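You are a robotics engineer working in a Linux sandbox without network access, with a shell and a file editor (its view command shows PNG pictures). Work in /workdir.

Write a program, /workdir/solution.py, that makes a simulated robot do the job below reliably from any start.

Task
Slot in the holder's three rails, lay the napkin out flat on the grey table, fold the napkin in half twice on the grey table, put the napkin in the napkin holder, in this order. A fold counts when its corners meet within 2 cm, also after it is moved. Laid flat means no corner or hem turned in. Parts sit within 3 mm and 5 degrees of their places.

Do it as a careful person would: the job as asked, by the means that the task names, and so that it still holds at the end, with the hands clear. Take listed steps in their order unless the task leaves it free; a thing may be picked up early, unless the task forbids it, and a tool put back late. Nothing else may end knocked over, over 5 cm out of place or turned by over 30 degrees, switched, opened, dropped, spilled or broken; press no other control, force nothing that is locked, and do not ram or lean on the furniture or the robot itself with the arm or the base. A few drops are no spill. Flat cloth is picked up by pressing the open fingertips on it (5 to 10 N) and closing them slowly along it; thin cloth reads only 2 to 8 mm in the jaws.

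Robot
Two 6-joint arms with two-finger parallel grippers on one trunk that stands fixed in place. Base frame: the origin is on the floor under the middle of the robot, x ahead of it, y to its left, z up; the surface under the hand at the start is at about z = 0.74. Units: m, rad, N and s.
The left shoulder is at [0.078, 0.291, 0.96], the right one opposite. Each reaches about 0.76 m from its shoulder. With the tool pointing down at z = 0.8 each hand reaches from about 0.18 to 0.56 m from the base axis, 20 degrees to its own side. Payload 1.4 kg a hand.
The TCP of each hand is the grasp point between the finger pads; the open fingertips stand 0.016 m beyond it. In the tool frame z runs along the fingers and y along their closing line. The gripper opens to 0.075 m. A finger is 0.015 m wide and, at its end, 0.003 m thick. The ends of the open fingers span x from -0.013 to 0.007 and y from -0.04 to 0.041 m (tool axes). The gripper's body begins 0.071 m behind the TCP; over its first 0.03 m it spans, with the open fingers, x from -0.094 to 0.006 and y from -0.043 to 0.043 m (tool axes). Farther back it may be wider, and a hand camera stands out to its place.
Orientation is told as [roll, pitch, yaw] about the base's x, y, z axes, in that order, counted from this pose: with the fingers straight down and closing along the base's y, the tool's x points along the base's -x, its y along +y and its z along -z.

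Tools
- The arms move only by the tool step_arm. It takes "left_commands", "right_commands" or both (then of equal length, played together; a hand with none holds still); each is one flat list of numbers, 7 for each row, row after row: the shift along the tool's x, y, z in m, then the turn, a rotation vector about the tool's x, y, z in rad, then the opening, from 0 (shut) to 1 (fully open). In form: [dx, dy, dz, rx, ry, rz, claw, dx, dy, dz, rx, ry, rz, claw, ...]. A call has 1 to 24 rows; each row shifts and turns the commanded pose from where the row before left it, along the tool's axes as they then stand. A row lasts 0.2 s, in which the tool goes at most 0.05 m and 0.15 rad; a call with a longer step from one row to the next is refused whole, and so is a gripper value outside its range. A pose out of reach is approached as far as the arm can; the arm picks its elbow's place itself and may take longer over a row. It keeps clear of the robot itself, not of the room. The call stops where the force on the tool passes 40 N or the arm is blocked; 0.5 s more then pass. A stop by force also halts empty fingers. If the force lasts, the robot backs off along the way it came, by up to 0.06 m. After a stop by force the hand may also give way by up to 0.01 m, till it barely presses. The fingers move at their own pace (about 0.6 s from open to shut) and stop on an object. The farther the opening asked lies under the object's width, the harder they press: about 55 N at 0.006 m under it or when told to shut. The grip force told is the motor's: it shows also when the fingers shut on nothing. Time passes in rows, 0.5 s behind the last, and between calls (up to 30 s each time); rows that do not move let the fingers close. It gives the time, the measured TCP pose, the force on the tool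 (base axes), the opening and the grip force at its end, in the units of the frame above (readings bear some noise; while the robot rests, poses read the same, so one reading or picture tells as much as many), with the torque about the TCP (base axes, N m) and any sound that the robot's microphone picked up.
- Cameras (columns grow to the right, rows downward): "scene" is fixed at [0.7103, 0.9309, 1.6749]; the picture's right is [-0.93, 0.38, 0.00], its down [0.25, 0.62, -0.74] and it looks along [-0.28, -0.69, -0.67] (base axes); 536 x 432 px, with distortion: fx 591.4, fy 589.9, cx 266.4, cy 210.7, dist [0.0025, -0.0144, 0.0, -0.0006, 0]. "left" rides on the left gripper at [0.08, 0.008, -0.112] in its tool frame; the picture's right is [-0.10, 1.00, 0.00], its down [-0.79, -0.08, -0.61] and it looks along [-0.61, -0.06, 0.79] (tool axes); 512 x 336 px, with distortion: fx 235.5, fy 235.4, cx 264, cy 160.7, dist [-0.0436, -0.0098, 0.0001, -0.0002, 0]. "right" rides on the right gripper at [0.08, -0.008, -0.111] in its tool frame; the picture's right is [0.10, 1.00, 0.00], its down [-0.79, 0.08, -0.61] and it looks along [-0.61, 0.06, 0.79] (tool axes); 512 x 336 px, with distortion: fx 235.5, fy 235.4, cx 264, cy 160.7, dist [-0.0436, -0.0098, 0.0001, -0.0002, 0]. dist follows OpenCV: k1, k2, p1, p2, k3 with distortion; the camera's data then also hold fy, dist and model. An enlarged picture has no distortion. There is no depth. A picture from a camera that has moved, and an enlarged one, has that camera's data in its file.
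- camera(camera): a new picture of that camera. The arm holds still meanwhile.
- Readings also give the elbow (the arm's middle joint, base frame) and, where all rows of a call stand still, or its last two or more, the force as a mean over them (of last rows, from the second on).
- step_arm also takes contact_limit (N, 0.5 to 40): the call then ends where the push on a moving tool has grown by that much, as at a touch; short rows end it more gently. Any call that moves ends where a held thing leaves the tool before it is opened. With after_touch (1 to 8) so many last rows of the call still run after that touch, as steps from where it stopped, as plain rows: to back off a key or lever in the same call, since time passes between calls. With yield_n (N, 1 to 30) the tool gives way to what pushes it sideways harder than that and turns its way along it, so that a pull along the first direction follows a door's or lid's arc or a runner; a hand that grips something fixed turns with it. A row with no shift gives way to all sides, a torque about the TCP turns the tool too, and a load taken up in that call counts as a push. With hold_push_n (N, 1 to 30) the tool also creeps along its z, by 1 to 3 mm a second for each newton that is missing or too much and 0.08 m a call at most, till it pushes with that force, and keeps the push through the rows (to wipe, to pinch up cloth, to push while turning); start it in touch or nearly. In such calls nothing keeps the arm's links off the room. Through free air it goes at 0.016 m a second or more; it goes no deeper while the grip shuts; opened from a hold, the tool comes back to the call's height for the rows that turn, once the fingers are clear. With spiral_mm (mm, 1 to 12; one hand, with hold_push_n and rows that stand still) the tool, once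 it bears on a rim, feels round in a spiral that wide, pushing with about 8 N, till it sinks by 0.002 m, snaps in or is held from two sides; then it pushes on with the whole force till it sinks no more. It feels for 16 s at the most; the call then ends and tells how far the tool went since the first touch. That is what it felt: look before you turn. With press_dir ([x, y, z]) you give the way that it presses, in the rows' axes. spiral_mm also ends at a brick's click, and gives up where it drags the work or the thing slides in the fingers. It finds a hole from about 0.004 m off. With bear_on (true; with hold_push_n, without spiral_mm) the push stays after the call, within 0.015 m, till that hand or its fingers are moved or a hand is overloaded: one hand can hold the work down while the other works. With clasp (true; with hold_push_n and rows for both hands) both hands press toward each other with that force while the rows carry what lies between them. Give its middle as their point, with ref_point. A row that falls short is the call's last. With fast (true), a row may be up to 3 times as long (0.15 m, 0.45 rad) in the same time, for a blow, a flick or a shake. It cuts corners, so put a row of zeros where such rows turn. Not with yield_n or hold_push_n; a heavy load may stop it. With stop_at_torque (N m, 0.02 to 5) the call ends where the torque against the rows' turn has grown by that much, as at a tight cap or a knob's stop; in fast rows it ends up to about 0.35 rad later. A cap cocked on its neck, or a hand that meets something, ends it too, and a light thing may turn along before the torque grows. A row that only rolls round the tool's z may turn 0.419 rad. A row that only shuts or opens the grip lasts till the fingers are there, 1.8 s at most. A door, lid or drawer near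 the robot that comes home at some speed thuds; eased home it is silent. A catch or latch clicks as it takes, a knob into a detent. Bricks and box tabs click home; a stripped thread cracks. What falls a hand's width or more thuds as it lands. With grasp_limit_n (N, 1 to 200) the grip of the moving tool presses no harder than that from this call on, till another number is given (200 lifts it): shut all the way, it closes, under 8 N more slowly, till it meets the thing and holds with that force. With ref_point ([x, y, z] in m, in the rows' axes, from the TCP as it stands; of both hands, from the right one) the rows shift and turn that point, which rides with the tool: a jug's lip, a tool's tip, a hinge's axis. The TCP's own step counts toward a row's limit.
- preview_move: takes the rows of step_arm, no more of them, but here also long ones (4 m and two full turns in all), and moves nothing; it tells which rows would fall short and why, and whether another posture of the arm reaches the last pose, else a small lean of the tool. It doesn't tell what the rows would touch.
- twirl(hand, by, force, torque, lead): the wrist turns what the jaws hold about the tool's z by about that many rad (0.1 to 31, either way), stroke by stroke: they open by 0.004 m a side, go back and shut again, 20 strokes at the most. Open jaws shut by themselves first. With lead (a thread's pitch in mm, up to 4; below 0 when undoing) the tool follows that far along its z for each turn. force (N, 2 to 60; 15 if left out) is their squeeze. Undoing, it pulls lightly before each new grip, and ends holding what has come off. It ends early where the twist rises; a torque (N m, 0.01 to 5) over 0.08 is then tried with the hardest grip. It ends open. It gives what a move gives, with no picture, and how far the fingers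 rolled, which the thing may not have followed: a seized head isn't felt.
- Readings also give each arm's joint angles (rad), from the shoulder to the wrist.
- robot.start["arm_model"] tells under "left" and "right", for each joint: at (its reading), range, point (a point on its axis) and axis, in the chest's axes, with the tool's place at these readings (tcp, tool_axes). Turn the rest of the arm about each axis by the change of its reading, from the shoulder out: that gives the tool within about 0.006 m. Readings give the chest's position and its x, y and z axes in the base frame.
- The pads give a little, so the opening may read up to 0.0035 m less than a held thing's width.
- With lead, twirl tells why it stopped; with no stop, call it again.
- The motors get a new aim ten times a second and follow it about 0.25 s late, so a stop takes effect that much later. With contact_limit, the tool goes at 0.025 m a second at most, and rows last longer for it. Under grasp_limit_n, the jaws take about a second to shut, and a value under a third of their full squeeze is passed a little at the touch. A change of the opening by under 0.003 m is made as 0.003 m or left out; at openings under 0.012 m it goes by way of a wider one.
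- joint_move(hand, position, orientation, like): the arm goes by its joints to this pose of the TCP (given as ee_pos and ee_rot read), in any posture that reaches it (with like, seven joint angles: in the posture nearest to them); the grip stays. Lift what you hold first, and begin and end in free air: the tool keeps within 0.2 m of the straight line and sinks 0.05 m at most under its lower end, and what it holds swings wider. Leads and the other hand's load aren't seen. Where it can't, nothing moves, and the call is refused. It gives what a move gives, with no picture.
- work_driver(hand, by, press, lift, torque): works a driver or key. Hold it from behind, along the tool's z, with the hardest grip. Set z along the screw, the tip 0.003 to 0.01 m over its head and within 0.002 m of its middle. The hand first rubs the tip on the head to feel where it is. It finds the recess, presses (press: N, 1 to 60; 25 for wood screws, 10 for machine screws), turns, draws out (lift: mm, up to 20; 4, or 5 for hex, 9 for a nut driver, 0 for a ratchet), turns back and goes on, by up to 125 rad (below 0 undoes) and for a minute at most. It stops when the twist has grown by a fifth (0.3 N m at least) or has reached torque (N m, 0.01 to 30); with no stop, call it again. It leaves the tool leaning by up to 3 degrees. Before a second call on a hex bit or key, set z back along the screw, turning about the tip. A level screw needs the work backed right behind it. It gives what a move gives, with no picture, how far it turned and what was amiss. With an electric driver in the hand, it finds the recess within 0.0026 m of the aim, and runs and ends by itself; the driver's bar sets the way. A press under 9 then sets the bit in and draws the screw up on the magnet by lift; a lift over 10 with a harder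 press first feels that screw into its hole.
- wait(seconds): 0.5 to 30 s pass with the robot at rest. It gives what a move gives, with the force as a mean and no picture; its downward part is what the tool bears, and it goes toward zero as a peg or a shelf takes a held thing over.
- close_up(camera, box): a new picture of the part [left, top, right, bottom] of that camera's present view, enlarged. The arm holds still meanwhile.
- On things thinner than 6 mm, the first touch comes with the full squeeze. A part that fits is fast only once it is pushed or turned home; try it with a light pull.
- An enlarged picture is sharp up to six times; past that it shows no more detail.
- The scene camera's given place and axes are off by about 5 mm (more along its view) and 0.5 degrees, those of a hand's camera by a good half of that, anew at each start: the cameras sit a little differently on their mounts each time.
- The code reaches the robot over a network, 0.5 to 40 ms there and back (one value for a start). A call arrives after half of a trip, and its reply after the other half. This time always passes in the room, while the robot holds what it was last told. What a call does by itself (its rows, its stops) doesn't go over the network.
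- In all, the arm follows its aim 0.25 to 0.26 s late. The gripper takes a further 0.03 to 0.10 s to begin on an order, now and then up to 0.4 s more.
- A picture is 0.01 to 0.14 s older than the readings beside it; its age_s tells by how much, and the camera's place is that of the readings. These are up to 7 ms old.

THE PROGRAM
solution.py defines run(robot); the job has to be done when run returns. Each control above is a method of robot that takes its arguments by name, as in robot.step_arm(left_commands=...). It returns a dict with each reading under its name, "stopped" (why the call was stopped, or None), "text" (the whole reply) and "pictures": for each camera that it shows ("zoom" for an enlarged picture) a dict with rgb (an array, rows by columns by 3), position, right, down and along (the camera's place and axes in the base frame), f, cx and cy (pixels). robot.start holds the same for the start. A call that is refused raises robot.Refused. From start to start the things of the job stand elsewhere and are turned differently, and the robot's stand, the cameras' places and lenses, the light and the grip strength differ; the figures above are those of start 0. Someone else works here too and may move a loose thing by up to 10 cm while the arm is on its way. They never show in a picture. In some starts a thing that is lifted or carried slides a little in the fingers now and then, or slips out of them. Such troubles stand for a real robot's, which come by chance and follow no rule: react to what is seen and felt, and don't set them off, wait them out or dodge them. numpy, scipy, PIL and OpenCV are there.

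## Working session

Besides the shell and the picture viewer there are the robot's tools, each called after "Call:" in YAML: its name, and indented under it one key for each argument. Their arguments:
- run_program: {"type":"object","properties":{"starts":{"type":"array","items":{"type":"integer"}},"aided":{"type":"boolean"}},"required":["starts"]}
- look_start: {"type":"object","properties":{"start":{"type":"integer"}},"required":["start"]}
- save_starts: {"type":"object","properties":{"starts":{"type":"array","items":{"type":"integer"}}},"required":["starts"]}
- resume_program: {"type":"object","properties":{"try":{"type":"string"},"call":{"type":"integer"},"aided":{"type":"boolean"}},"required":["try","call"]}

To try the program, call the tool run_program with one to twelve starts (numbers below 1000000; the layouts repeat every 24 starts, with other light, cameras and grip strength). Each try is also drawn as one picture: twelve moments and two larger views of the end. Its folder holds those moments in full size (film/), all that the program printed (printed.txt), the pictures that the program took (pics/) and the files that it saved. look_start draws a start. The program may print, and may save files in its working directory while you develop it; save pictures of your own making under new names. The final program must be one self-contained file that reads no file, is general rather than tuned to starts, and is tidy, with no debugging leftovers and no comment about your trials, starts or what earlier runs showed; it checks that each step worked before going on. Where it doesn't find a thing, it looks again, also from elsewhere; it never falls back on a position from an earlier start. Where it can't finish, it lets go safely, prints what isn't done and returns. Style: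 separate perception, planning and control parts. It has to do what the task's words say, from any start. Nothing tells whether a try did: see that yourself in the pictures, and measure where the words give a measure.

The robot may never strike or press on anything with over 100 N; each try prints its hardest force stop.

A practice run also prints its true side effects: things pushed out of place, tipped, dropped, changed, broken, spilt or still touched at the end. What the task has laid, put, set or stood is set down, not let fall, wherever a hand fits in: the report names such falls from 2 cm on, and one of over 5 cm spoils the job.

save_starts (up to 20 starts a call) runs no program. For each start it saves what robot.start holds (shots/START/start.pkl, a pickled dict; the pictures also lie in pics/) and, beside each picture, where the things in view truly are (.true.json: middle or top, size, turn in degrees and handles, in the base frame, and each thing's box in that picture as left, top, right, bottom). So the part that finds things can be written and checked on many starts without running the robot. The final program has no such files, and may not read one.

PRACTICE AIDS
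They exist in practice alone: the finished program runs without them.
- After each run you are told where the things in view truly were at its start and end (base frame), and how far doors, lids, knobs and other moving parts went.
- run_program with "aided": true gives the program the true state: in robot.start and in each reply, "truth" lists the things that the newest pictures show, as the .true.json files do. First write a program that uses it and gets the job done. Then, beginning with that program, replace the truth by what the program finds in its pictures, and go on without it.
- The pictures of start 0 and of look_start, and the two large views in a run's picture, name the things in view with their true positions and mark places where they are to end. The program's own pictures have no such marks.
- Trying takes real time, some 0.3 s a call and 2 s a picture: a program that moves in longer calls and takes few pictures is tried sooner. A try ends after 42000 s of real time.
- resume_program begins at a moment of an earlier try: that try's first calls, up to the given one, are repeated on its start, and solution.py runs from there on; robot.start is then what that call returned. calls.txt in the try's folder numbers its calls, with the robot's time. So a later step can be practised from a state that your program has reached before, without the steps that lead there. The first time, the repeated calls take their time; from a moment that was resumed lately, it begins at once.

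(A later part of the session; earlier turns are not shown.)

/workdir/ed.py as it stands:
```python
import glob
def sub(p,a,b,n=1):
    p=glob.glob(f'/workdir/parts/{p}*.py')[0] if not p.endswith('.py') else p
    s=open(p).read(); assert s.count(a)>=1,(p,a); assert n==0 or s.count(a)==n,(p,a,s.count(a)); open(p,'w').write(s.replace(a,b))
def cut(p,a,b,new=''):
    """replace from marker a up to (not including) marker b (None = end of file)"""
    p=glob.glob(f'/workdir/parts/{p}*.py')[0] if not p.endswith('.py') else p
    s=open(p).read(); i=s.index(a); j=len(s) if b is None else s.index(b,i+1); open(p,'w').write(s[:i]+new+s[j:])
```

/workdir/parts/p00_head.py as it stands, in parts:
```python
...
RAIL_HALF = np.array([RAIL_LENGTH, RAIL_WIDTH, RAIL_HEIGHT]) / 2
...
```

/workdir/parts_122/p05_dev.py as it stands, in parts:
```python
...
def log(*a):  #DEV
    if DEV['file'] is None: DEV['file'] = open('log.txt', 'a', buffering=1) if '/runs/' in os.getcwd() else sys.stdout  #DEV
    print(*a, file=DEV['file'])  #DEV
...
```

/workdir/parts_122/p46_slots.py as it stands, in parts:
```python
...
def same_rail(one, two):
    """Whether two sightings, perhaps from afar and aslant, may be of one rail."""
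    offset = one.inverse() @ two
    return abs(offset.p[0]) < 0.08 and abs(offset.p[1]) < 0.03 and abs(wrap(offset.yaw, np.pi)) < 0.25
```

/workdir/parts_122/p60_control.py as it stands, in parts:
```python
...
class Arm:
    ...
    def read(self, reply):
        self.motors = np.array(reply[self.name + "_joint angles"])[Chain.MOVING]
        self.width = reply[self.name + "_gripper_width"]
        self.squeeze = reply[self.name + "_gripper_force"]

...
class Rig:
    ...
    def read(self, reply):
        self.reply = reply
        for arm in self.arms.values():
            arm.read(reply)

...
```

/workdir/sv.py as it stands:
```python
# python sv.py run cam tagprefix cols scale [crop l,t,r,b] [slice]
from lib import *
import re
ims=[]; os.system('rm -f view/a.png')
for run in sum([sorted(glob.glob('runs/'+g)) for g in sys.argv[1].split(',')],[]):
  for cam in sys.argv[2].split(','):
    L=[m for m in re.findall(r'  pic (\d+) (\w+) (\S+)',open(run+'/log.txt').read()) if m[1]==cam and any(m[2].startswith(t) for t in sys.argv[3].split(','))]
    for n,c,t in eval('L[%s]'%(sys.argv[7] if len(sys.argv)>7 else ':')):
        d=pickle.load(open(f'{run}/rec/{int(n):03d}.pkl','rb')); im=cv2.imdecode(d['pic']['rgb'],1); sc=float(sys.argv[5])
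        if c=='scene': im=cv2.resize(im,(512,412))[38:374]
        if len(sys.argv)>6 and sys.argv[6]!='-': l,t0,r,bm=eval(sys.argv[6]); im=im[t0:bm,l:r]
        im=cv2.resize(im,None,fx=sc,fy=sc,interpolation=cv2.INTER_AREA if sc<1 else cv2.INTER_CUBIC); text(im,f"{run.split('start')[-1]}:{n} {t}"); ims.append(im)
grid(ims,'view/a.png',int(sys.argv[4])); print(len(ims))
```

```bash
cd /workdir && python sv.py 122_start226 left rails,examine 3 0.8 - -9: && cat parts/p76* | sed -n 1,110p
```

```text
9


# =============================================================================
# The job: the rails
# =============================================================================

class RailFitter:
    """Takes the rails from the table with the left hand and slots them into the holder."""

    ON_TABLE = np.array([0.015, 0.01, 0.002, 0.005, 0.005, 0.05])
    IN_HAND = np.array([0.008, 0.002, 0.001, 0.003, 0.005, 0.005])
    HOLDER_NEAR = np.array([0.008, 0.008, 0.002, 0.008, 0.008, 0.015])
    NOT_ALONG = np.array([0, 1, 1, 1, 1, 1])
    PITCH = 0.14

    def __init__(self, bench):
        self.bench, self.rig, self.arm = bench, bench.rig, bench.rig.left
        self.views, self.others, self.parked = [], [], []

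    def fit_all(self):
        for _ in range(14):
            empty = self.inspect()
            if not empty:
                return
            rail, half = self.find_loose()
            self.others = [other for other in self.others if not same_rail(rail, other)]
            if half is LYING_HALF:
                self.stand_up(rail)
            elif self.pick(rail, RAIL_GRIP, RAIL_HALF):
                if self.on_holder(rail):
                    self.set_down(self.arm)
                else:
                    self.insert(empty[0])
        raise Halt("the rails are not all slotted in")

    def on_holder(self, rail):
        return np.abs(self.bench.holder.inverse() @ rail.p)[:2].max() < BASE_HALF + 0.008

    def inspect(self, needed=2):
        """Looks at the holder. Gives the slots in which fewer pictures than needed show a rail."""
        DEV['tag'] = 'inspect'  #DEV
        sights, votes = [], np.zeros(len(SLOTS), int)
        for yaw in (-1.45, 0.0, -0.75):
            if len(sights) < 2 or needed - 1 in votes:
                sights.append(self.bench.look_at_holder(self.arm, yaw))
                votes += [is_seated(sights[-1][0], sights[-1][1] @ slot.place) for slot in SLOTS]
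        self.views = [view for view, _ in sights]
        self.bench.slotted = [slot.place for slot, count in zip(SLOTS, votes) if count >= needed]
        log('INSPECT', *[(np.array([rail_offsets(view, seen @ slot.place) for slot in SLOTS]) * 1000).round(1).tolist() for view, seen in sights], 'seated', len(self.bench.slotted), 'TRUE', rails_truth())  #DEV
        return [slot for slot in SLOTS if slot.place not in self.bench.slotted]

    def rails_in(self, view, half, on_holder):
        """Scores and poses of the rails that show on the holder or on the table, other than those that are slotted in."""
        holder = self.bench.holder
        floor = TABLE_Z + on_holder * (BASE_TOP + 0.005 * (half is RAIL_HALF))
        return [(score, rail) for score, rail in spot_rails(view, holder.p - [0.1, 0.0, 0.0], floor, half)
                if self.on_holder(rail) == on_holder
                and not any(hidden_by(holder @ place, RAIL_HALF + 0.012, view.pose.p, rail.p[None] + half * UP)[0]
                            for place in self.bench.slotted)
                and (half is LYING_HALF or fit_rail(view, rail, self.ON_TABLE) is not None)]

    def find_loose(self):
        """The rail to take next, and its half sizes as it stands or lies. Those that are astray come first."""
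        bench, arm = self.bench, self.arm
        strays = self.parked + [rail for view in self.views for _, rail in self.rails_in(view, RAIL_HALF, True)]
        self.parked, doubted = [], []
        for shift in ((-0.2, 0.06, 0.0), (-0.2, -0.1, 0.0), (-0.1, -0.22, 0.0), (0.02, -0.1, 0.0), (-0.12, 0.18, 0.0)):
            DEV['tag'] = 'rails'  #DEV
            pose = view_pose(arm, bench.holder.p + shift, -np.pi / 2, 0.33, 0.45)
            if pose is None:
                continue
            bench.travel({arm: pose}, JAW_TRAVEL)
            self.views.append(self.rig.look(arm.name))
            self.others = [rail for _, rail in self.rails_in(self.views[-1], RAIL_HALF, False)]
            log('RAILS', [(r.p[:2].round(3).tolist(), round(np.degrees(r.yaw))) for r in self.others], 'strays', len(strays))  #DEV
            lying = []
            if len(self.others) + len(bench.slotted) < len(SLOTS):
                lying = sorted((sighting for view in self.views for on_holder in (True, False)
                                for sighting in self.rails_in(view, LYING_HALF, on_holder)), key=lambda sighting: -sighting[0])
                log('LYING', [(r.p[:2].round(3).tolist(), round(np.degrees(r.yaw)), round(float(s), 2)) for s, r in lying])  #DEV
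            for rail in strays + [rail for _, rail in lying[:4]] + sorted(self.others, key=lambda rail: -rail.p[0]):
                if not any(same_rail(rail, other) for other in doubted):
                    found = self.examine(rail)
                    if found is not None:
                        return found
                    doubted.append(rail)
        raise Halt("a rail was not found")

    def examine(self, rail):
        """Looks down along a rail that was spotted. Gives its pose and half sizes, or None if there is none to take."""
        arm = self.arm
        DEV['tag'] = 'examine'  #DEV
        yaws = sorted((wrap(rail.yaw), wrap(rail.yaw + np.pi)), key=lambda yaw: abs(yaw + 0.3))
        poses = (view_pose(arm, np.maximum(rail.p, [NEAREST_X + 0.01, -1, 0]), yaw, 0.3, 0.35) for yaw in yaws)
        pose = next((pose for pose in poses if pose is not None), None)
        if pose is None:
            return None
        self.bench.travel({arm: pose}, JAW_TRAVEL)
        self.views.append(self.rig.look(arm.name))
        found = [(score, seen, half) for half in (RAIL_HALF, LYING_HALF) for on_holder in (True, False)
                 for score, seen in self.rails_in(self.views[-1], half, on_holder) if same_rail(rail, seen) and score > 0.62]
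        log('  EXAMINE', rail.p[:2].round(3), [(r.p[:2].round(3).tolist(), round(np.degrees(r.yaw)), round(float(s), 2), 'lying' * (h is LYING_HALF)) for s, r, h in found])  #DEV
        return max(found, key=lambda sighting: sighting[0] - 10 * abs(rail.inverse() @ sighting[1].p)[1])[1:] if found else None

    def grasp(self, arm, rail, grip, half, slack=ON_TABLE):
        """Hovers over the rail, aims by sight if it stands, and shuts the jaws on it. Tells whether they hold it."""
        rig, roll = self.rig, grip_roll(arm, rail, grip) or 0.0
        self.bench.travel({arm: backed_off(rail @ rolled(grip, roll), 0.08)}, 3 * half[1] + 0.01)
        for back in (0.025, 0.0):
            DEV['tag'] = 'aim'  #DEV
```

View /workdir/view/a.png

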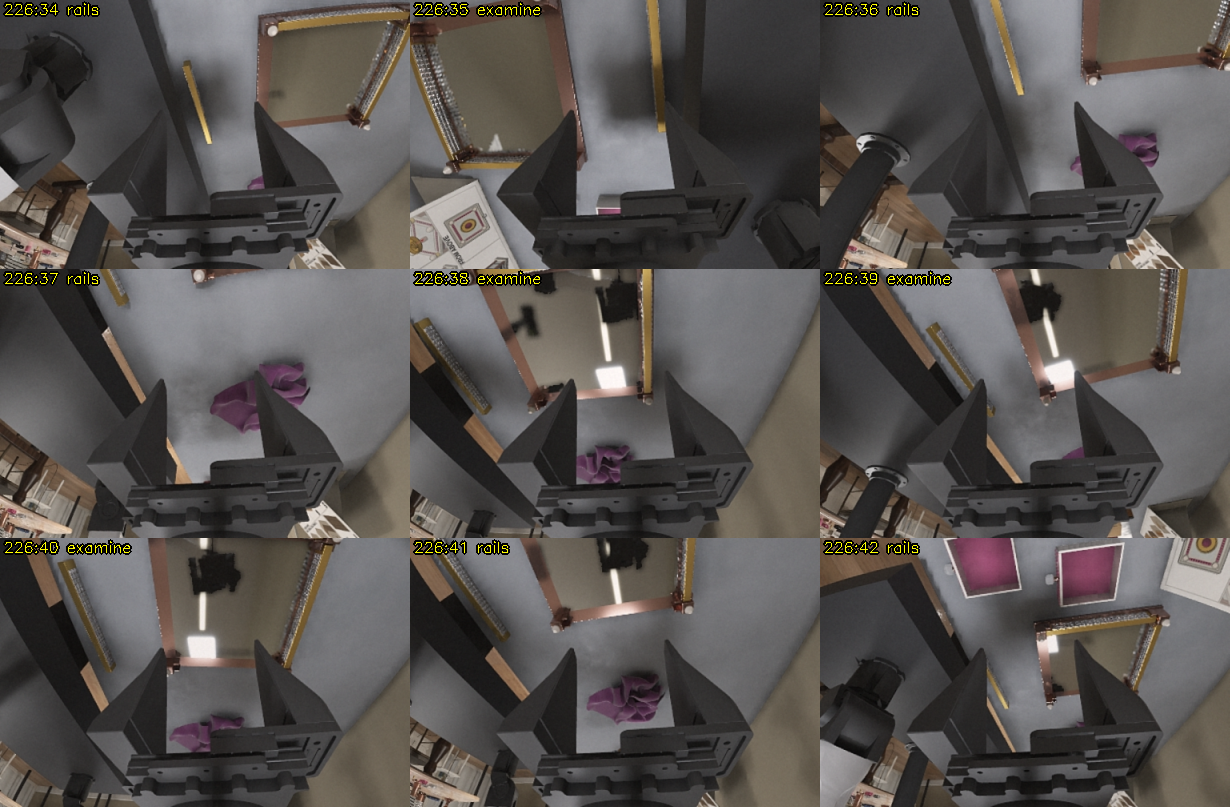

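```bash
cd /workdir && cat parts/p26*; sed -n 205,241p parts/p76*
```

```text
# =============================================================================
# Perception: the rails
# =============================================================================

def standing_score(layers, cell):
    """How well each point of a plan is the middle of a rail's gold top that runs along the rows."""
    brass, gold, seen = (cv2.blur(layer, (3, 1)) for layer in layers)
    length, aside = round(RAIL_LENGTH / cell), round(0.01 / cell)
    ridge = np.clip((brass - np.maximum(np.roll(brass, aside, axis=1), np.roll(brass, -aside, axis=1))) / 0.25, 0, 1)
    ridge = np.where(seen > 0.99, ridge, 0.4).astype(np.float32)
    beyond = cv2.blur(ridge, (1, 7))
    score = cv2.blur(ridge, (1, length)) - 0.1 * sum(np.roll(beyond, side * (length // 2 + 6), axis=0) for side in (-1, 1))
    return score * (cv2.blur(gold * seen, (1, length)) > 0.1)


def lying_score(layers, cell):
    """The same for a rail on its side: a bright band of stones with a gold cap at each end."""
    brass, gold, seen = layers
    length, cap, aside = round(0.18 / cell), round(0.098 / cell), round(0.017 / cell)
    light, gold, seen = cv2.blur(brass - gold, (3, 1)), cv2.blur(gold, (aside - 1, 1)), cv2.blur(seen, (2 * aside + 1, 1)) > 0.99
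    ridge = cv2.erode(light, np.ones((1, 5), np.uint8)) - np.maximum(np.roll(light, aside, axis=1), np.roll(light, -aside, axis=1))
    stones = np.where(seen, np.clip(ridge / 0.05, 0, 1) * (gold < 0.2), 0.4).astype(np.float32)
    caps = np.where(seen, np.clip(gold / 0.4, 0, 1), 0.3)
    return 0.5 * cv2.blur(stones, (1, length)) + 0.25 * (np.roll(caps, cap, axis=0) + np.roll(caps, -cap, axis=0))


def spot_rails(view, middle, floor, half, reach=0.35):
    """Scores and rough poses of the rails that stand (or, with LYING_HALF, lie) on a floor near a point, best first."""
    chart = Chart(middle - reach, middle + reach, 0.002)
    points = chart.points(floor + 2 * half[2])
    pixels = view.project(points)
    ahead = (points - view.pose.p) @ view.pose.R[:, 2] > 0.6 * np.linalg.norm(points - view.pose.p, axis=-1)
    known = ahead & view.shows(pixels, 2) & (view.sample(view.hidden, pixels) == 0)
    layers = np.dstack([view.sample(view.brass, pixels), view.sample(view.gold, pixels), known])
    peaks = []
    for degrees in np.arange(0, 180, 1.5):
        turn = cv2.getRotationMatrix2D(tuple((np.array(chart.shape[::-1]) - 1) / 2), degrees, 1.0)
        turned = cv2.split(cv2.blur(cv2.warpAffine(layers, turn, chart.shape[::-1]), (1, 5)))
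        score = (standing_score if half is RAIL_HALF else lying_score)(turned, chart.cell)
        back = cv2.invertAffineTransform(turn)
        for row, column in np.argwhere((score > 0.55) & (score == cv2.dilate(score, np.ones((31, 7), np.uint8)))):
            centre = chart.point((back @ [column, row, 1.0])[::-1], floor + half[2])
            peaks.append((score[row, column], flat_pose(centre, heading(back[::-1, 1]))))
    rails = []
    for score, rail in sorted(peaks, key=lambda peak: -peak[0]):
        if not any((np.abs(other.inverse() @ rail.p)[:2] < [0.2, 1.8 * half[1]]).all() for _, other in rails):
            rails.append((score, rail))
    return rails


def find_rail_ends(view, rail, half, reach):
    """How far the rail lies along its length from this pose, by those of its ends that show. None if neither does."""
    shifts = np.arange(-reach, reach, 0.0003)
    eye, found = (rail.inverse() @ view.pose.p)[0], []
    for end in (-1, 1):
        rise, shown = np.zeros(len(shifts)), np.ones(len(shifts), bool)
        for level in ((1, -1) if end * eye > half[0] + 0.012 else (1,)):
            edge = np.linspace(half * [end, -0.5, level], half * [end, 0.5, level], 5) + shifts[:, None, None] * [1, 0, 0]
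            pixels = view.project(rail @ edge)
            inward = view.project(rail @ (edge - [end * 1e-3, 0, 0])) - pixels
            inward /= np.linalg.norm(inward, axis=-1, keepdims=True)
            rise += np.max([sum(sign * view.sample(image, pixels + sign * step * inward).mean(axis=1)
                                for sign in (1, -1) for step in (1.0, 2.0, 3.0)) / 3
                            for image in (view.gold, 0.4 * view.brass)], axis=0)
            shown &= (view.shows(pixels, 4) & (view.sample(view.hidden, pixels) == 0)).all(axis=1)
        best = (rise * shown).argmax()
        if rise[best] > 0.14 and 2 < best < len(shifts) - 3 and shown[best - 3:best + 4].all():
            found.append((rise[best], shifts[best]))
    if len(found) == 2 and abs(found[0][1] - found[1][1]) < 0.008:
        return (found[0][1] + found[1][1]) / 2
    return max(found)[1] if found else None


def find_rail_edges(view, rail, half, reach):
    """Points on the long edges of a rail's top, the pixels found for them, their normals, which show and which count."""
    model = np.vstack([np.linspace(half * [-0.97, 0.92 * side, 1], half * [0.97, 0.92 * side, 1], 70) for side in (-1, 1)])
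    toward = -np.sign(model) * [0, 1, 0] @ rail.R.T
    gold, brass = (find_steps(view, image, rail @ model, rail.R[:, 0], toward, reach, 0.1) for image in (view.gold, view.brass))
    pixels = view.project(rail @ model)
    shown = view.shows(pixels, 4) & (view.sample(view.hidden, pixels) == 0)
    return model, np.where(gold[2][:, None], gold[0], brass[0]), gold[1], shown, shown & (gold[2] | brass[2])


def fit_rail(view, guess, slack, half=RAIL_HALF, reaches=(8, 4, 2)):
    """Refines a rail's pose on the edges of its top and on its ends. slack is in the rail's axes. None if it isn't there."""
    local, rail = view.placed(guess.inverse() @ view.pose), Pose()
    for reach in reaches:
        model, found, normal, shown, good = find_rail_edges(local, rail, half, reach)
        if good.sum() < 5:
            return None
        start = Pose([rail.p[0], 0.0, 0.0])
        rail, errors, _ = fit_edges(local, rail, model[good], found[good], normal[good], start, np.r_[1e-5, slack[1:]],
                                    start @ model[shown].mean(axis=0), max(0.25 * reach, 0.7))
        shift = find_rail_ends(local, rail, half, 2 * slack[0]) if slack[0] else 0.0
        if shift is None:
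            return None
        rail = rail.shifted(shift * rail.R[:, 0])
    DEBUG['rail'] = (found[good], errors, (np.abs(errors) < 1.8).sum() / shown.sum())  #DEV
    return guess @ rail if (np.abs(errors) < 1.8).sum() > 0.55 * shown.sum() else None


def rail_offsets(view, rail):
    """How far aside each half of what is in view of a rail shows from this pose. nan for a half that doesn't show there."""
    model, found, normal, shown, good = find_rail_edges(view, rail, RAIL_HALF, 3)
    aside = (rail.inverse() @ view.on_level(found, (rail @ model)[0, 2]) - model)[:, 1].reshape(2, -1)
    both = good.reshape(2, -1).all(axis=0) & (np.abs(aside[0] - aside[1]) < 0.004)
    return np.array([np.median(aside[:, half[both[half]]].mean(axis=0)) if both[half].sum() > 0.3 * len(half) else np.nan
                     for half in np.array_split(np.flatnonzero(shown.reshape(2, -1).all(axis=0)), 2)])


def is_seated(view, place):
    """Whether a rail shows at this place. The more aslant the view, the more an error in height shows as one aside."""
    eye = place.inverse() @ view.pose.p
    return bool((np.abs(rail_offsets(view, place)) < 0.0025 + 0.004 * abs(eye[1]) / eye[2]).all())
            return abs(rail.p[1]) + RAIL_HALF[0] * abs(rail.yaw) > 0.009 or rail.p[2] > height

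        above = way(roll, self.PITCH, -0.003, 0.0, 0.036, -0.003)
        yaws = [tool_yaw(pose) for pose in (arm.goal, above[arm].pose)]
        if np.ptp(yaws) > 2:
            rig.go(arm, carry_pose((arm.tip + above[arm].pose @ FINGERTIP) / 2 + 0.01 * UP, np.mean(yaws)), speed=0.03)
        rig.move(above, speed=0.03)
        for height in (0.018, 0.016):
            DEV['tag'] = 'over'  #DEV
            if arm.width < 0.007:
                log('  LOST', arm.width)  #DEV
                return
            seen = self.sight(slot, hold)
            hold, holder, sighted = seen[0] or hold, seen[1] or holder, np.logical_or(sighted, [part is not None for part in seen])
            rig.move(way(roll, self.PITCH, -0.006, 0.0, height, -0.003), speed=0.012, settle=0.0013)
        if all(sighted):
            rig.move(way(roll, self.PITCH, -0.006, 0.0, 0.010, -0.003),
                     way(roll, self.PITCH, 0.001, 0.0, 0.001, -0.003, push=(1, 0, 0)),
                     way(roll, self.PITCH, 0.002, 0.001, -0.004, -0.005, push=(1.5, 0, -1)),
                     way(roll, self.PITCH, 0.003, 0.008, -0.006, -0.014, push=(2, 2, -1)), speed=0.004, free=False)
            rig.move(way(roll, -0.005, 0.004, 0.007, -0.006, -0.011, push=(2, 0.5, -1)), speed=0.004, free=False)
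            rig.move(way(roll, -0.015, 0.002, 0.008, -0.007, 0.007, push=(0.5, 1.5, -2)), speed=0.003, free=False)
            DEV['tag'] = 'wedged'  #DEV
            seen = self.sight(slot, hold, self.IN_HAND * self.NOT_ALONG)
            hold, holder = seen[0] or hold, seen[1] or holder
            upright = slot.reached(arm, holder, hold, 0.04 * side, -0.01)
            if not astray(0.024):
                if upright:
                    rig.move(way(0.02 * side, -0.01, 0.001, 0.008, -0.008, 0.002, push=(0, 1, -3)),
                             way(0.02 * side, 0.0, 0.0, 0.006, -0.0195, push=(0, 0, -4)), speed=0.005, free=False)
                if not upright or not astray(0.011):
                    self.release(arm, nudge=None if upright else -side * (holder @ slot.place).R[:, 1])
                    bench.slotted.append(slot.place)
                    return
        arm.stay()
        rig.go(arm, arm.goal.shifted(0.05 * UP), speed=0.012)
        self.set_down(arm)
```

```bash
cd /workdir && cat > e.py <<'EOF'
from ed import *
sub('p76','''        self.parked, doubted = [], []
''','''        self.parked, doubted, standing = [], [], []
''')
sub('p76','''            lying = []
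            if len(self.others)''','''            standing, lying = standing + self.others, []
            if len(self.others)''')
sub('p76','''                    doubted.append(rail)
        raise Halt''','''                    doubted.append(rail)
        for rail, other in itertools.combinations(standing, 2):
            if same_rail(rail, other):
                return rail, RAIL_HALF
        raise Halt''')
EOF
python e.py; for s in 220 228 232 234 238; do echo == $s; grep "^SHEET\|^SLIDE\|^GAP\|^PUT\|FOLD2\|TAKEOUT" runs/122_start$s/log.txt | awk '/FOLD2 True/{f=1} f{print} /PUT/{if(f) exit}' | cut -c1-190; done
```

```text
== 220
FOLD2 True
GAPS4 xy gaps [ 1.  6.  7.  7.  8. 12.]
SHEET [465. -97.] 2.9 [164. 165.] rim [12.  7.  5.  5.  2.] unseen 0 place [ 452. -126.] 2.84
SLIDE [('right', array([ 0.465, -0.097,  0.74 ]), array([ 0.519, -0.141,  0.74 ]), 1.3)]
GAPS4 xy gaps [ 1.  6.  6.  8.  8. 12.]
SHEET [ 526. -146.] -2.15 [155. 165.] rim [7. 4. 3. 3. 3.] unseen 0 place [ 519. -141.] -2.08
SLIDE [('right', array([ 0.526, -0.146,  0.74 ]), array([ 0.519, -0.141,  0.74 ]), 0.79)]
GAPS4 xy gaps [ 1.  5.  6.  8.  9. 13.]
SHEET [ 531. -157.] -1.44 [132. 167.] rim [9. 5. 5. 4. 3.] unseen 0 place [ 519. -141.] -1.36
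SLIDE [('right', array([ 0.531, -0.157,  0.74 ]), array([ 0.539, -0.217,  0.74 ]), 0.0)]
GAPS4 xy gaps [ 0.  6.  6.  8.  8. 13.]
SHEET [ 541. -206.] -1.5 [131. 165.] rim [8. 5. 5. 3. 3.] unseen 0 place [ 539. -217.] -1.44
SLIDE [('right', array([ 0.541, -0.206,  0.74 ]), array([ 0.545, -0.266,  0.74 ]), -0.0)]
GAPS4 xy gaps [ 1.  5.  6.  9.  9. 13.]
SHEET [ 546. -257.] -1.57 [131. 164.] rim [8. 5. 5. 3. 3.] unseen 0 place [ 545. -266.] -1.5
SLIDE [('right', array([ 0.546, -0.257,  0.74 ]), array([ 0.546, -0.317,  0.74 ]), 0.0)]
GAPS4 xy gaps [ 1.  5.  6.  9.  9. 13.]
SHEET [ 549. -309.] -1.57 [131. 165.] rim [8. 5. 5. 3. 3.] unseen 0 place [ 546. -317.] -1.57
SLIDE [('right', array([ 0.549, -0.309,  0.74 ]), array([ 0.549, -0.369,  0.74 ]), 0.0)]
GAPS4 xy gaps [ 0.  6.  6.  9.  9. 13.]
SHEET [ 549. -361.] -1.59 [131. 164.] rim [8. 5. 5. 4. 3.] unseen 0 place [ 549. -369.] -1.57
SLIDE [('right', array([ 0.549, -0.361,  0.74 ]), array([ 0.548, -0.421,  0.74 ]), -0.0)]
GAPS4 xy gaps [ 1.  6.  7.  8.  8. 13.]
SHEET [ 548. -409.] -1.62 [130. 164.] rim [8. 6. 5. 4. 4.] unseen 0 place [ 548. -421.] -1.59
SLIDE [('right', array([ 0.548, -0.409,  0.74 ]), array([ 0.544, -0.469,  0.74 ]), 0.0)]
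PUT False
== 228
FOLD2 True
GAPS4 xy gaps [ 2.  9. 10. 11. 11. 13.]
SHEET [ 466. -122.] 2.99 [155. 193.] rim [30. 22. 17. 13. 12.] unseen 0 place [ 466. -144.] 2.84
SLIDE [('right', array([ 0.466, -0.122,  0.74 ]), array([ 0.537, -0.097,  0.74 ]), 1.3)]
GAPS4 xy gaps [ 1.  9. 10. 10. 10. 12.]
SHEET [ 532. -105.] -2.04 [153. 165.] rim [6. 5. 4. 4. 4.] unseen 0 place [537. -97.] -2.0
SLIDE [('right', array([ 0.532, -0.105,  0.74 ]), array([ 0.537, -0.097,  0.74 ]), 0.64)]
GAPS4 xy gaps [ 1.  9.  9.  9. 10. 11.]
SHEET [ 539. -105.] -1.48 [152. 163.] rim [7. 5. 4. 4. 4.] unseen 0 place [537. -97.] -1.4
GAPS4 xy gaps [ 1.  9.  9.  9. 10. 11.]
SHEET [ 532. -112.] -1.49 [161. 168.] rim [26. 18. 16.  9.  7.] unseen 12 place [ 539. -105.] -1.48
PUT False
== 232
FOLD2 True
GAPS4 xy gaps [ 2.  8.  9.  9. 11. 18.]
SHEET [ 482. -123.] 2.88 [164. 166.] rim [7. 6. 6. 5. 3.] unseen 0 place [ 485. -134.] 2.84
SLIDE [('right', array([ 0.482, -0.123,  0.74 ]), array([ 0.476, -0.148,  0.74 ]), 1.3)]
GAPS4 xy gaps [ 2.  8.  8. 10. 11. 18.]
SHEET [ 486. -139.] -2.74 [166. 165.] rim [7. 6. 5. 3. 2.] unseen 0 place [ 476. -148.] -2.1
SLIDE [('right', array([ 0.486, -0.139,  0.74 ]), array([ 0.476, -0.148,  0.74 ]), 1.3)]
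GAPS4 xy gaps [ 3.  7.  8. 10. 11. 17.]
SHEET [ 489. -141.] -0.7 [165. 169.] rim [7. 6. 6. 3. 2.] unseen 0 place [ 476. -148.] -1.44
SLIDE [('right', array([ 0.489, -0.141,  0.74 ]), array([ 0.476, -0.148,  0.74 ]), -0.95)]
GAPS4 xy gaps [ 3.  7.  8.  9. 11. 17.]
SHEET [ 477. -141.] -1.39 [166. 166.] rim [8. 6. 5. 3. 3.] unseen 0 place [ 476. -148.] -1.66
GAPS4 xy gaps [ 3.  7.  8.  9. 11. 17.]
SHEET [ 472. -150.] -1.37 [160. 170.] rim [6. 6. 3. 3. 2.] unseen 10 place [ 477. -141.] -1.39
GAP table-top 7 true 17
GAP table-low 10 true 17
GAPS4 xy gaps [  9.  10.  18. 196. 203. 203.]
SHEET [471. 195.] -1.56 [164. 153.] rim [43. 33. 31. 22. 20.] unseen 8 place [489. 203.] -1.57
PUT False
== 234
FOLD2 True
GAPS4 xy gaps [ 1.  4.  4.  6.  7. 10.]
SHEET [ 479. -118.] 2.92 [159. 171.] rim [14. 11.  9.  9.  9.] unseen 0 place [ 480. -139.] 2.84
SLIDE [('right', array([ 0.479, -0.118,  0.74 ]), array([ 0.522, -0.144,  0.74 ]), 1.3)]
GAPS4 xy gaps [ 2.  4.  4.  5.  8. 10.]
SHEET [ 531. -140.] -2.21 [156. 166.] rim [8. 7. 5. 3. 3.] unseen 0 place [ 522. -144.] -2.06
SLIDE [('right', array([ 0.531, -0.14 ,  0.74 ]), array([ 0.522, -0.144,  0.74 ]), 0.84)]
GAPS4 xy gaps [ 2.  4.  5.  7.  8. 10.]
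SHEET [ 531. -144.] -1.57 [157. 164.] rim [7. 7. 7. 6. 5.] unseen 0 place [ 522. -144.] -1.36
GAPS4 xy gaps [ 2.  4.  5.  7.  8. 10.]
SHEET [ 523. -158.] -1.54 [161. 162.] rim [6. 5. 5. 4. 4.] unseen 7 place [ 531. -144.] -1.57
GAP table-top 5 true 11
GAP table-low 10 true 11
GAPS4 xy gaps [1. 3. 5. 5. 8. 8.]
SHEET [526. 206.] -1.64 [169. 159.] rim [10. 10.  6.  5.  4.] unseen 13 place [537. 206.] -1.58
GAP holder-top 6 true 11
GAP holder-low 20 true 11
PUT False
== 238
FOLD2 True
GAPS4 xy gaps [  8.  86. 111. 113. 113. 117.]
SHEET [ 449. -131.] 3.05 [169. 189.] rim [32. 31. 28. 24. 20.] unseen 0 place [ 475. -154.] 2.84
SLIDE [('right', array([ 0.449, -0.131,  0.74 ]), array([ 0.489, -0.15 ,  0.74 ]), 1.3)]
GAPS4 xy gaps [  8.  87. 107. 112. 114. 117.]
SHEET [ 487. -147.] -2.14 [175. 190.] rim [24. 20. 20. 17. 16.] unseen 0 place [ 489. -150.] -1.93
SLIDE [('right', array([ 0.487, -0.147,  0.74 ]), array([ 0.489, -0.15 ,  0.74 ]), 0.75)]
GAPS4 xy gaps [  9.  85. 103. 111. 114. 116.]
SHEET [ 491. -150.] -1.77 [174. 191.] rim [21. 17. 16. 15. 15.] unseen 0 place [ 489. -150.] -1.39
SLIDE [('right', array([ 0.491, -0.15 ,  0.74 ]), array([ 0.489, -0.15 ,  0.74 ]), 0.31)]
GAPS4 xy gaps [ 11.  86. 104. 112. 117. 117.]
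SHEET [ 489. -152.] -1.49 [174. 190.] rim [17. 16. 13. 12. 12.] unseen 0 place [ 489. -150.] -1.46
GAPS4 xy gaps [ 11.  86. 104. 112. 117. 117.]
SHEET [ 482. -162.] -1.5 [170. 186.] rim [17. 15. 12. 12. 12.] unseen 9 place [ 489. -152.] -1.49
GAP table-top 13 true 117
GAP table-low 15 true 117
GAPS4 xy gaps [ 19.  75.  95. 106. 109. 109.]
SHEET [499. 199.] -1.67 [172. 167.] rim [90. 86. 76. 63. 50.] unseen 14 place [509. 200.] -1.58
PUT False
```

```bash
cd /workdir && python sv.py 122_start228,122_start232,122_start234,122_start238,122_start236 left,right w-table-top,w-holder-top 4 0.9 90,0,430,250
```

```text
10
```

View /workdir/view/a.png

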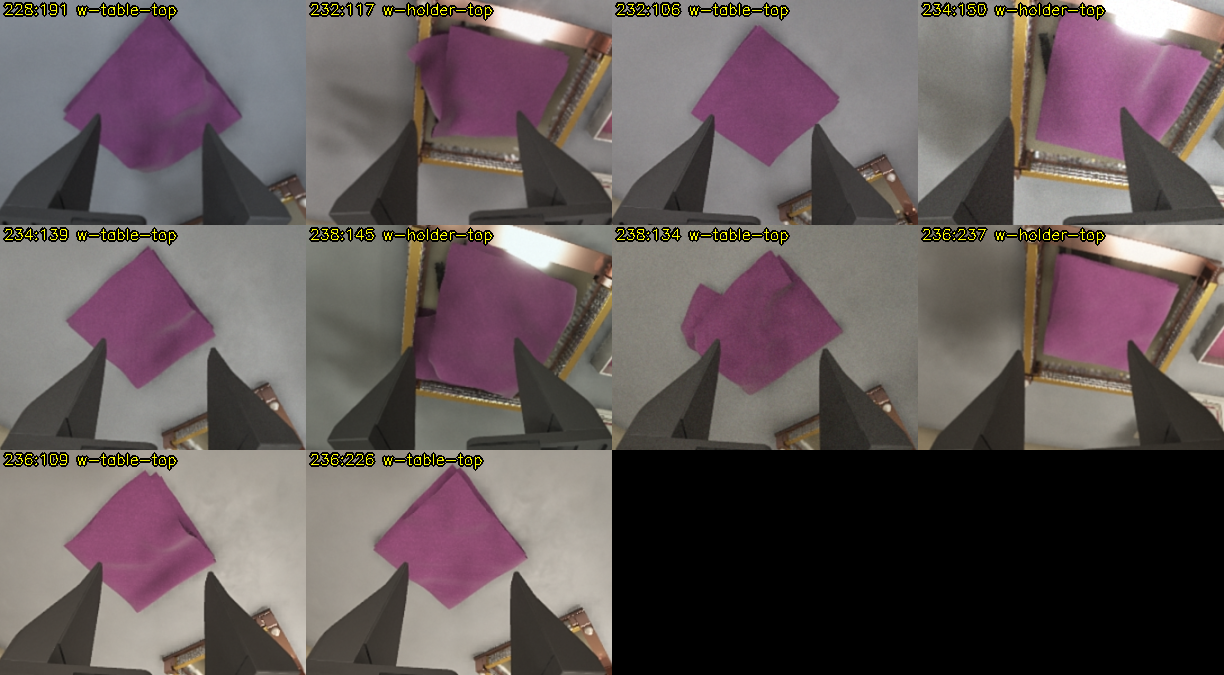

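```bash
cd /workdir && cat pv.py | head -20; grep -n "  pic " runs/122_start232/log.txt | sed -n 106,122p | tr '\n' ';'; grep -v "^    t=\|cal chi\|RESYNC" runs/122_start232/log.txt | awk '/GAP table-low/{f=1} f{print} /TAKEOUT/{c++; n=0} c{n++; if(n>14) exit}' | cut -c1-200
```

```text
from lib import *
ims=[]
for a in sys.argv[2:]:
    run,ns=a.split(':')
    for n in ns.split(','):
        d=pickle.load(open(glob.glob(f'runs/{run}*/rec/{int(n):03d}.pkl')[0],'rb')); im=cv2.imdecode(d['pic']['rgb'],1)
        im=cv2.resize(im,(512,336),interpolation=cv2.INTER_CUBIC); text(im,f'{run} {n} {d["cam"]} {d["tag"]}'); ims.append(im)
grid(ims,'view/a.png',int(sys.argv[1]))
734:  pic 105 scene z-check;739:  pic 106 right w-table-top;743:  pic 107 right c-table-top;745:  pic 108 right s-table-top;748:  pic 109 right w-table-low;749:  pic 110 right s-table-low;753:  pic 111 left over;766:  pic 112 left under;767:  pic 113 scene z-under;774:  pic 114 scene z-tow;778:  pic 115 scene z-laid;782:  pic 116 left z-laid;786:  pic 117 left w-holder-top;790:  pic 118 scene z-inside;795:  pic 119 scene z-check;801:  pic 120 left survey0;802:  pic 121 right survey0;GAP table-low 10 true 17
  pic 111 left over
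  over left [-4. 13.  0.] 0.004 [167. 174.] [nan  4.  3.  6.]
  pressed right [-0.3  0.1 -1.3] tilt 0.4
  pic 112 left under
  pic 113 scene z-under
NAPKIN z-under open 0.25 top 0.769 [[389, -34, 746], [382, -38, 741], [378, -46, 741], [400, -34, 742]] sides [12.  9.  9. 25.]
HEM under 0.0395 0.0583 [[-43, -71, 6], [-40, -78, 1], [-33, -84, 1], [-40, -60, 2], [1, -27, 25], [44, 25, 3]]
  scooped 0.0025
  pic 114 scene z-tow
NAPKIN z-tow open 0.23 top 0.833 [[429, 43, 798], [434, 44, 782], [426, 43, 774], [406, 48, 744]] sides [59. 17. 11. 36.]
  pic 115 scene z-laid
NAPKIN z-laid open 0.24 top 0.79 [[408, 281, 768], [400, 280, 760], [396, 273, 758], [472, 90, 777]] sides [202.  11.   8. 199.]
  pic 116 left z-laid
  holder left score 0.31 agree 105 2
  pic 117 left w-holder-top
NAPKIN check4 open 0.26 top 0.789 [[409, 285, 749], [400, 282, 749], [396, 273, 749], [472, 92, 777]] sides [205.   9.  10. 198.]
GAPS4 xy gaps [  9.  10.  18. 196. 203. 203.]
SHEET [471. 195.] -1.56 [164. 153.] rim [43. 33. 31. 22. 20.] unseen 8 place [489. 203.] -1.57
  pic 118 scene z-inside
NAPKIN z-inside open 0.26 top 0.789 [[409, 285, 749], [400, 282, 749], [396, 273, 749], [472, 92, 777]] sides [205.   9.  10. 198.]
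PUT False
  pic 119 scene z-check
NAPKIN check1 open 0.26 top 0.789 [[409, 285, 749], [400, 282, 749], [396, 273, 749], [472, 92, 777]] sides [205.   9.  10. 198.]
GAPS1 xy gaps [  9.  10.  18. 196. 203. 203.]
SHEET [390. 302.] -0.04 [330. 330.] rim [173. 172. 171. 170. 169.] unseen 28 place [ 410. -129.] 0.0
  pic 120 left survey0
  pic 121 right survey0
  pic 122 left survey0
  pic 123 left survey0
  pic 124 left survey0
CHECKPOINT round_461 call 461
AREA 0.27
TAKEOUT [-0.0535 -0.065   0.    ] True
  slips {'left': np.float64(-1.8)}
  pressed left [ 0.5  0.1 -0.8] tilt -0.0
  widths {'left': 0.0091} 0.046 drifts [-2.0]
  pic 125 scene z-check
NAPKIN check1 open 0.26 top 0.793 [[463, -90, 747], [445, -129, 745], [492, -140, 741], [496, -133, 744]] sides [54. 43. 48.  9.]
GAPS1 xy gaps [ 8. 43. 48. 51. 54. 58.]
SHEET [559. -27.] 0.34 [330. 234.] rim [168. 162. 136. 110.  85.] unseen 19 place [ 410. -129.] 0.0
  pic 126 left survey1
  pic 127 right survey1
CHECKPOINT round_481 call 481
AREA 0.24
GRIPS [([0.462, 0.008], 4.5, 0.38)] U:-
  pic 128 right hover
  slips {'right': np.float64(1.3)}
```

```bash
cd /workdir && python pv.py 3 122_start232:112,114,115 $(python - <<'EOF'
import re
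T=open('/workdir/runs/122_start220/log.txt').read().split('FOLD2 True')[1]
print('122_start220:'+','.join(re.findall(r'pic (\d+) scene z-check',T)[:3]))
EOF
) && python - <<'EOF'
import cv2
im=cv2.imread('/workdir/view/a.png'); cv2.imwrite('/workdir/view/a.png',cv2.resize(im,None,fx=.8,fy=.8,interpolation=cv2.INTER_AREA))
EOF
grep -h "NAPKIN z-tow" runs/1[012]*/log.txt | cut -c1-150 | awk '{print $NF, $(NF-1), $(NF-2), $(NF-3)}' | tr '\n' ';'; echo; grep -h "NAPKIN z-inside" runs/1[012]*/log.txt | sed 's/.*sides//' | tr '\n' ';'; cat parts/p45*
```

```text
137.] 18. 131. 2.;5.] 14. 6. 4.;7.] 15. 6. 6.;13.] 20. 17. 4.;19.] 26. 9. [15.;32.] 14. 17. [32.;7.] 17. 11. 2.;9.] 9. 8. [4.;12.] 17. 10. 5.;4.] 10. 10. 2.;27.] 18. 8. 8.;14.] 44. 21. 9.;5.] 20. 18. 9.;1.] 42. 45. 3.;24.] 9. 23. 6.;12.] 30. 27. 9.;7.] 4. 8. [1.;7.] 4. 20. [14.;7.] 11. 20. 4.;9.] 10. 8. 6.;13.] 6. 2. 7.;9.] 7. 3. [3.;7.] 55. 55. [17.;5.] 12. 11. 4.;13.] 9. 4. 4.;6.] 12. 8. 5.;7.] 3. 7. [4.;36.] 11. 17. [59.;9.] 11. 8. 3.;5.] 10. 5. 9.;103.] 30. 124. 83.;
 [11.  4. 26. 17.]; [ 5. 37. 23. 14.]; [25.  9. 33. 14.]; [24. 40.  9. 37.]; [4. 4. 9. 6.]; [5. 5. 5. 5.]; [ 7.  9. 10. 11.]; [ 1.  8. 10.  1.]; [ 7.  9.  8. 19.]; [ 7. 16. 29.  6.]; [ 8. 17. 21.  2.]; [ 1. 47. 39.  7.]; [14.  6.  5. 18.]; [ 5. 16. 19.  6.]; [2. 6. 4. 3.]; [ 7. 15.  1. 16.]; [ 5. 25.  6. 18.]; [4. 5. 3. 5.]; [4. 4. 5. 8.]; [1. 3. 5. 7.]; [16. 50. 50.  3.]; [7. 7. 6. 5.]; [ 1.  7.  6. 11.]; [8. 8. 6. 6.]; [3. 5. 2. 5.]; [205.   9.  10. 198.]; [ 5.  8.  8. 10.]; [5. 5. 8. 6.]; [ 77. 110.  20. 106.];

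# =============================================================================
# Planning: the folds
# =============================================================================

HALF_SIDE = NAPKIN_SIDE / 2
AHEAD, LEFT = direction(0.0), direction(np.pi / 2)


def half_place(holder):
    """Where the halved napkin is to lie for both hands to reach its near end: x runs along it, y from its crease to its hems."""
    corner = [0.39, min(holder.p[1] - np.interp(holder.p[0], (0.45, 0.49), (0.205, 0.17)), 0.02), TABLE_Z]
    return flat_pose(corner, -0.55) @ Pose([HALF_SIDE, -HALF_SIDE / 2, 0.0])


class CreasePoses:
    """The poses of hands that hold the first crease, on its way from the pinched line to its place.

    The frames' x point at the hems. BITE is how far the cloth reaches up between the fingers."""

    BITE = 0.02

    def __init__(self, left, right, place):
        self.end = place @ flat_pose([0.0, -HALF_SIDE / 2, 0.0], np.pi / 2)
        self.line = flat_pose(at_height((left.tip + right.tip) / 2, TABLE_Z + 0.012), heading(left.tip - right.tip) - np.pi / 2)
        self.holds = {arm: self.line.inverse() @ tip_pose(at_height(arm.tip, (arm.goal @ FINGERTIP)[2]), arm.pose.R) for arm in (left, right)}

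    def station(self, arm, back, height, tilt=0.5):
        """The hand so far before the end and so high, its fingers pointing at the hems by as near to tilt as they can."""
        poses = [self.end @ Pose([self.BITE + back, 0.0, height], rot([0.0, -each, 0.0])) @ self.holds[arm]
                 for each in sorted(np.arange(-4, 12) * 0.1, key=lambda other: abs(other - tilt))]
        return next((pose for pose in poses if can_hold(arm, pose)), poses[0])

    def path(self, arm):
        """Up till both halves hang free, and then back and down so that they trail."""
        free = HALF_SIDE - 0.028
        top = self.station(arm, free + 0.12, free + 0.042)
        return ([arching(self.line @ self.holds[arm], top, part, up) for part, up in ((0.0, 0.35), (0.15, 0.7), (0.4, 1.0), (0.7, 1.0), (1.0, 1.0))],
                [self.station(arm, *where) for where in ((free - 0.03, free - 0.015), (0.012, 0.025), (-0.003, 0.012))])


def scoop_pose(lower_tip, way, roll, opening, lean=1.04):
    """A hand that points this way with one finger over the other, as flat as the table lets it.

    At no roll the camera is on its left, and roll takes it down."""
    axes = tool_axes(way - np.pi / 2 + roll, lean * direction(way))
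    return tip_pose(np.asarray(lower_tip) + (opening / 2 + 0.002) * np.sign(axes[2, 1]) * axes[:, 1], axes)


class HemPoses:
    """The hands' poses for the second fold, in the frame of the halved napkin's near open corner.

    The right hand takes the crease near its end and lifts it. The left one puts a finger under the raised hem,
    runs along it to the corner and takes both layers by their faces."""

    HOLD, GRIP = np.array([0.044, 0.026 - HALF_SIDE, 0.0]), np.array([0.03, -0.042, 0.012])

    @staticmethod
    def holding(tip, raised=0.0, opening=0.0):
        """The right hand at the crease; raised, from 0 to 1, tips the end of the crease up."""
        return scoop_pose(tip, np.pi / 2 + 0.15, -0.3 * raised, opening, 1.04 + 0.16 * raised)

    @staticmethod
    def tracing(tip, roll=0.0, opening=JAW_TRAVEL):
        """The left hand at the hem; roll keeps it clear of the other hand and of the stand."""
        return scoop_pose(tip, -0.5 - 0.15 * roll, roll, opening)


class HemTurn:
    """The way of the held hem in the second fold: up, away from the robot while the free half trails, and back over that half.

    corners has, for each hand, the frame of the lower corner that its own is to meet, and holds where its fingertip lies from its own.
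    A station is x, height, pitch and the part of the way gone to those frames. DOWN lists legs: a speed, stations, and how far
    from their places the corners are then looked for. slope is how much higher the left hand holds the hanging sheet."""

    RISE = ((0.03, 0.1, 0.4, 0.0), (0.0, 0.22, 0.7, 0.4), (-0.11, 0.32, 0.7))
    DOWN = ((0.015, ((0.02, 0.275, 0.7), (0.12, 0.21, 0.6), (0.17, 0.16, 0.5), (0.13, 0.12, 0.4)), 0.08),
            (0.012, ((0.08, 0.065, 0.1),), 0.045))
    LANDED = (0.03, 0.012, 0.0)
    DEPTH = 0.036

    def __init__(self, frames, holds):
        self.holds, self.slope = holds, 0.015
        frame = next(frame for arm, frame in frames.items() if arm.side < 0)
        sides = {arm: Pose([0.0, (frame.inverse() @ arm.goal @ FINGERTIP)[1] - hold[1], frames[arm].p[2] - frame.p[2]]) for arm, hold in holds.items()}
        self.begins = {arm: frame @ side for arm, side in sides.items()}
        self.planned = {arm: flat_pose(frame.p + [0.02, -0.015, 0.0], -0.3) @ side for arm, side in sides.items()}
        self.corners = dict(self.planned)

    @property
    def frames(self):
        """The frame of the landed hem's open corner, as each arm has it."""
        return {arm: corner @ Pose([self.LANDED[0] - self.DEPTH, HALF_SIDE * (arm.side < 0), 0.004]) for arm, corner in self.corners.items()}

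    def restart(self):
        self.begins, self.corners = self.corners, dict(self.planned)

    def shift(self, by):
        """Moves the frames so that the open corner goes by so much in its own: the upper half swings about the end of the fold."""
        frame = next(corner for arm, corner in self.corners.items() if arm.side > 0)
        motion = Pose().turned(-by[1] / HALF_SIDE * UP, frame @ (HALF_SIDE * AHEAD)).shifted(by[0] * frame.R[:, 0])
        self.corners = {arm: motion @ corner for arm, corner in self.corners.items()}

    @property
    def place(self):
        one, other = self.corners.values()
        middle = one.toward(other, 0.5)
        return middle @ flat_pose([HALF_SIDE / 2, 0.0, TABLE_Z - middle.p[2]], np.pi)

    def aim(self, seen):
        """Moves the frames to where the corners were seen. One that was not seen goes with the other."""
        log('  lower', {a.name: None if s is None else (s[:2] * 1000).round() for a, s in seen.items()})  #DEV
        found = [shift for shift in seen.values() if shift is not None]
        mean = np.mean(found or [np.zeros(3)], axis=0)
        for arm, shift in seen.items():
            self.corners[arm] @= Pose(mean if shift is None else mean + np.clip(shift - mean, -0.015 * AHEAD, 0.015 * AHEAD))

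    def pose(self, arm, x, height, pitch, part=1.0, opening=0.0):
        """A hand that holds the hem from its side; pitch points the cloth down."""
        own, other = self.corners[arm], next(corner for each, corner in self.corners.items() if each is not arm)
        depth, y, _ = self.holds[arm]
        height += arm.side * np.interp(height, (0.1, 0.2), (0.0, self.slope / 2))
        tip = [x + (own.inverse() @ other.p)[0] * abs(y) / HALF_SIDE, y, height] + (depth - self.DEPTH) * rot(2 * pitch * LEFT) @ AHEAD
        hand = (HemPoses.tracing if arm.side > 0 else HemPoses.holding)(tip, 0.0, opening)
        return self.begins[arm].toward(own, part) @ hand.turned(pitch * LEFT, tip)

    def leaving(self, arm, aside, opening):
        return self.pose(arm, 0.03 - aside / 8, 0.012, 0.0, 1.0, opening).shifted(aside * arm.side * self.corners[arm].R[:, 1])
```

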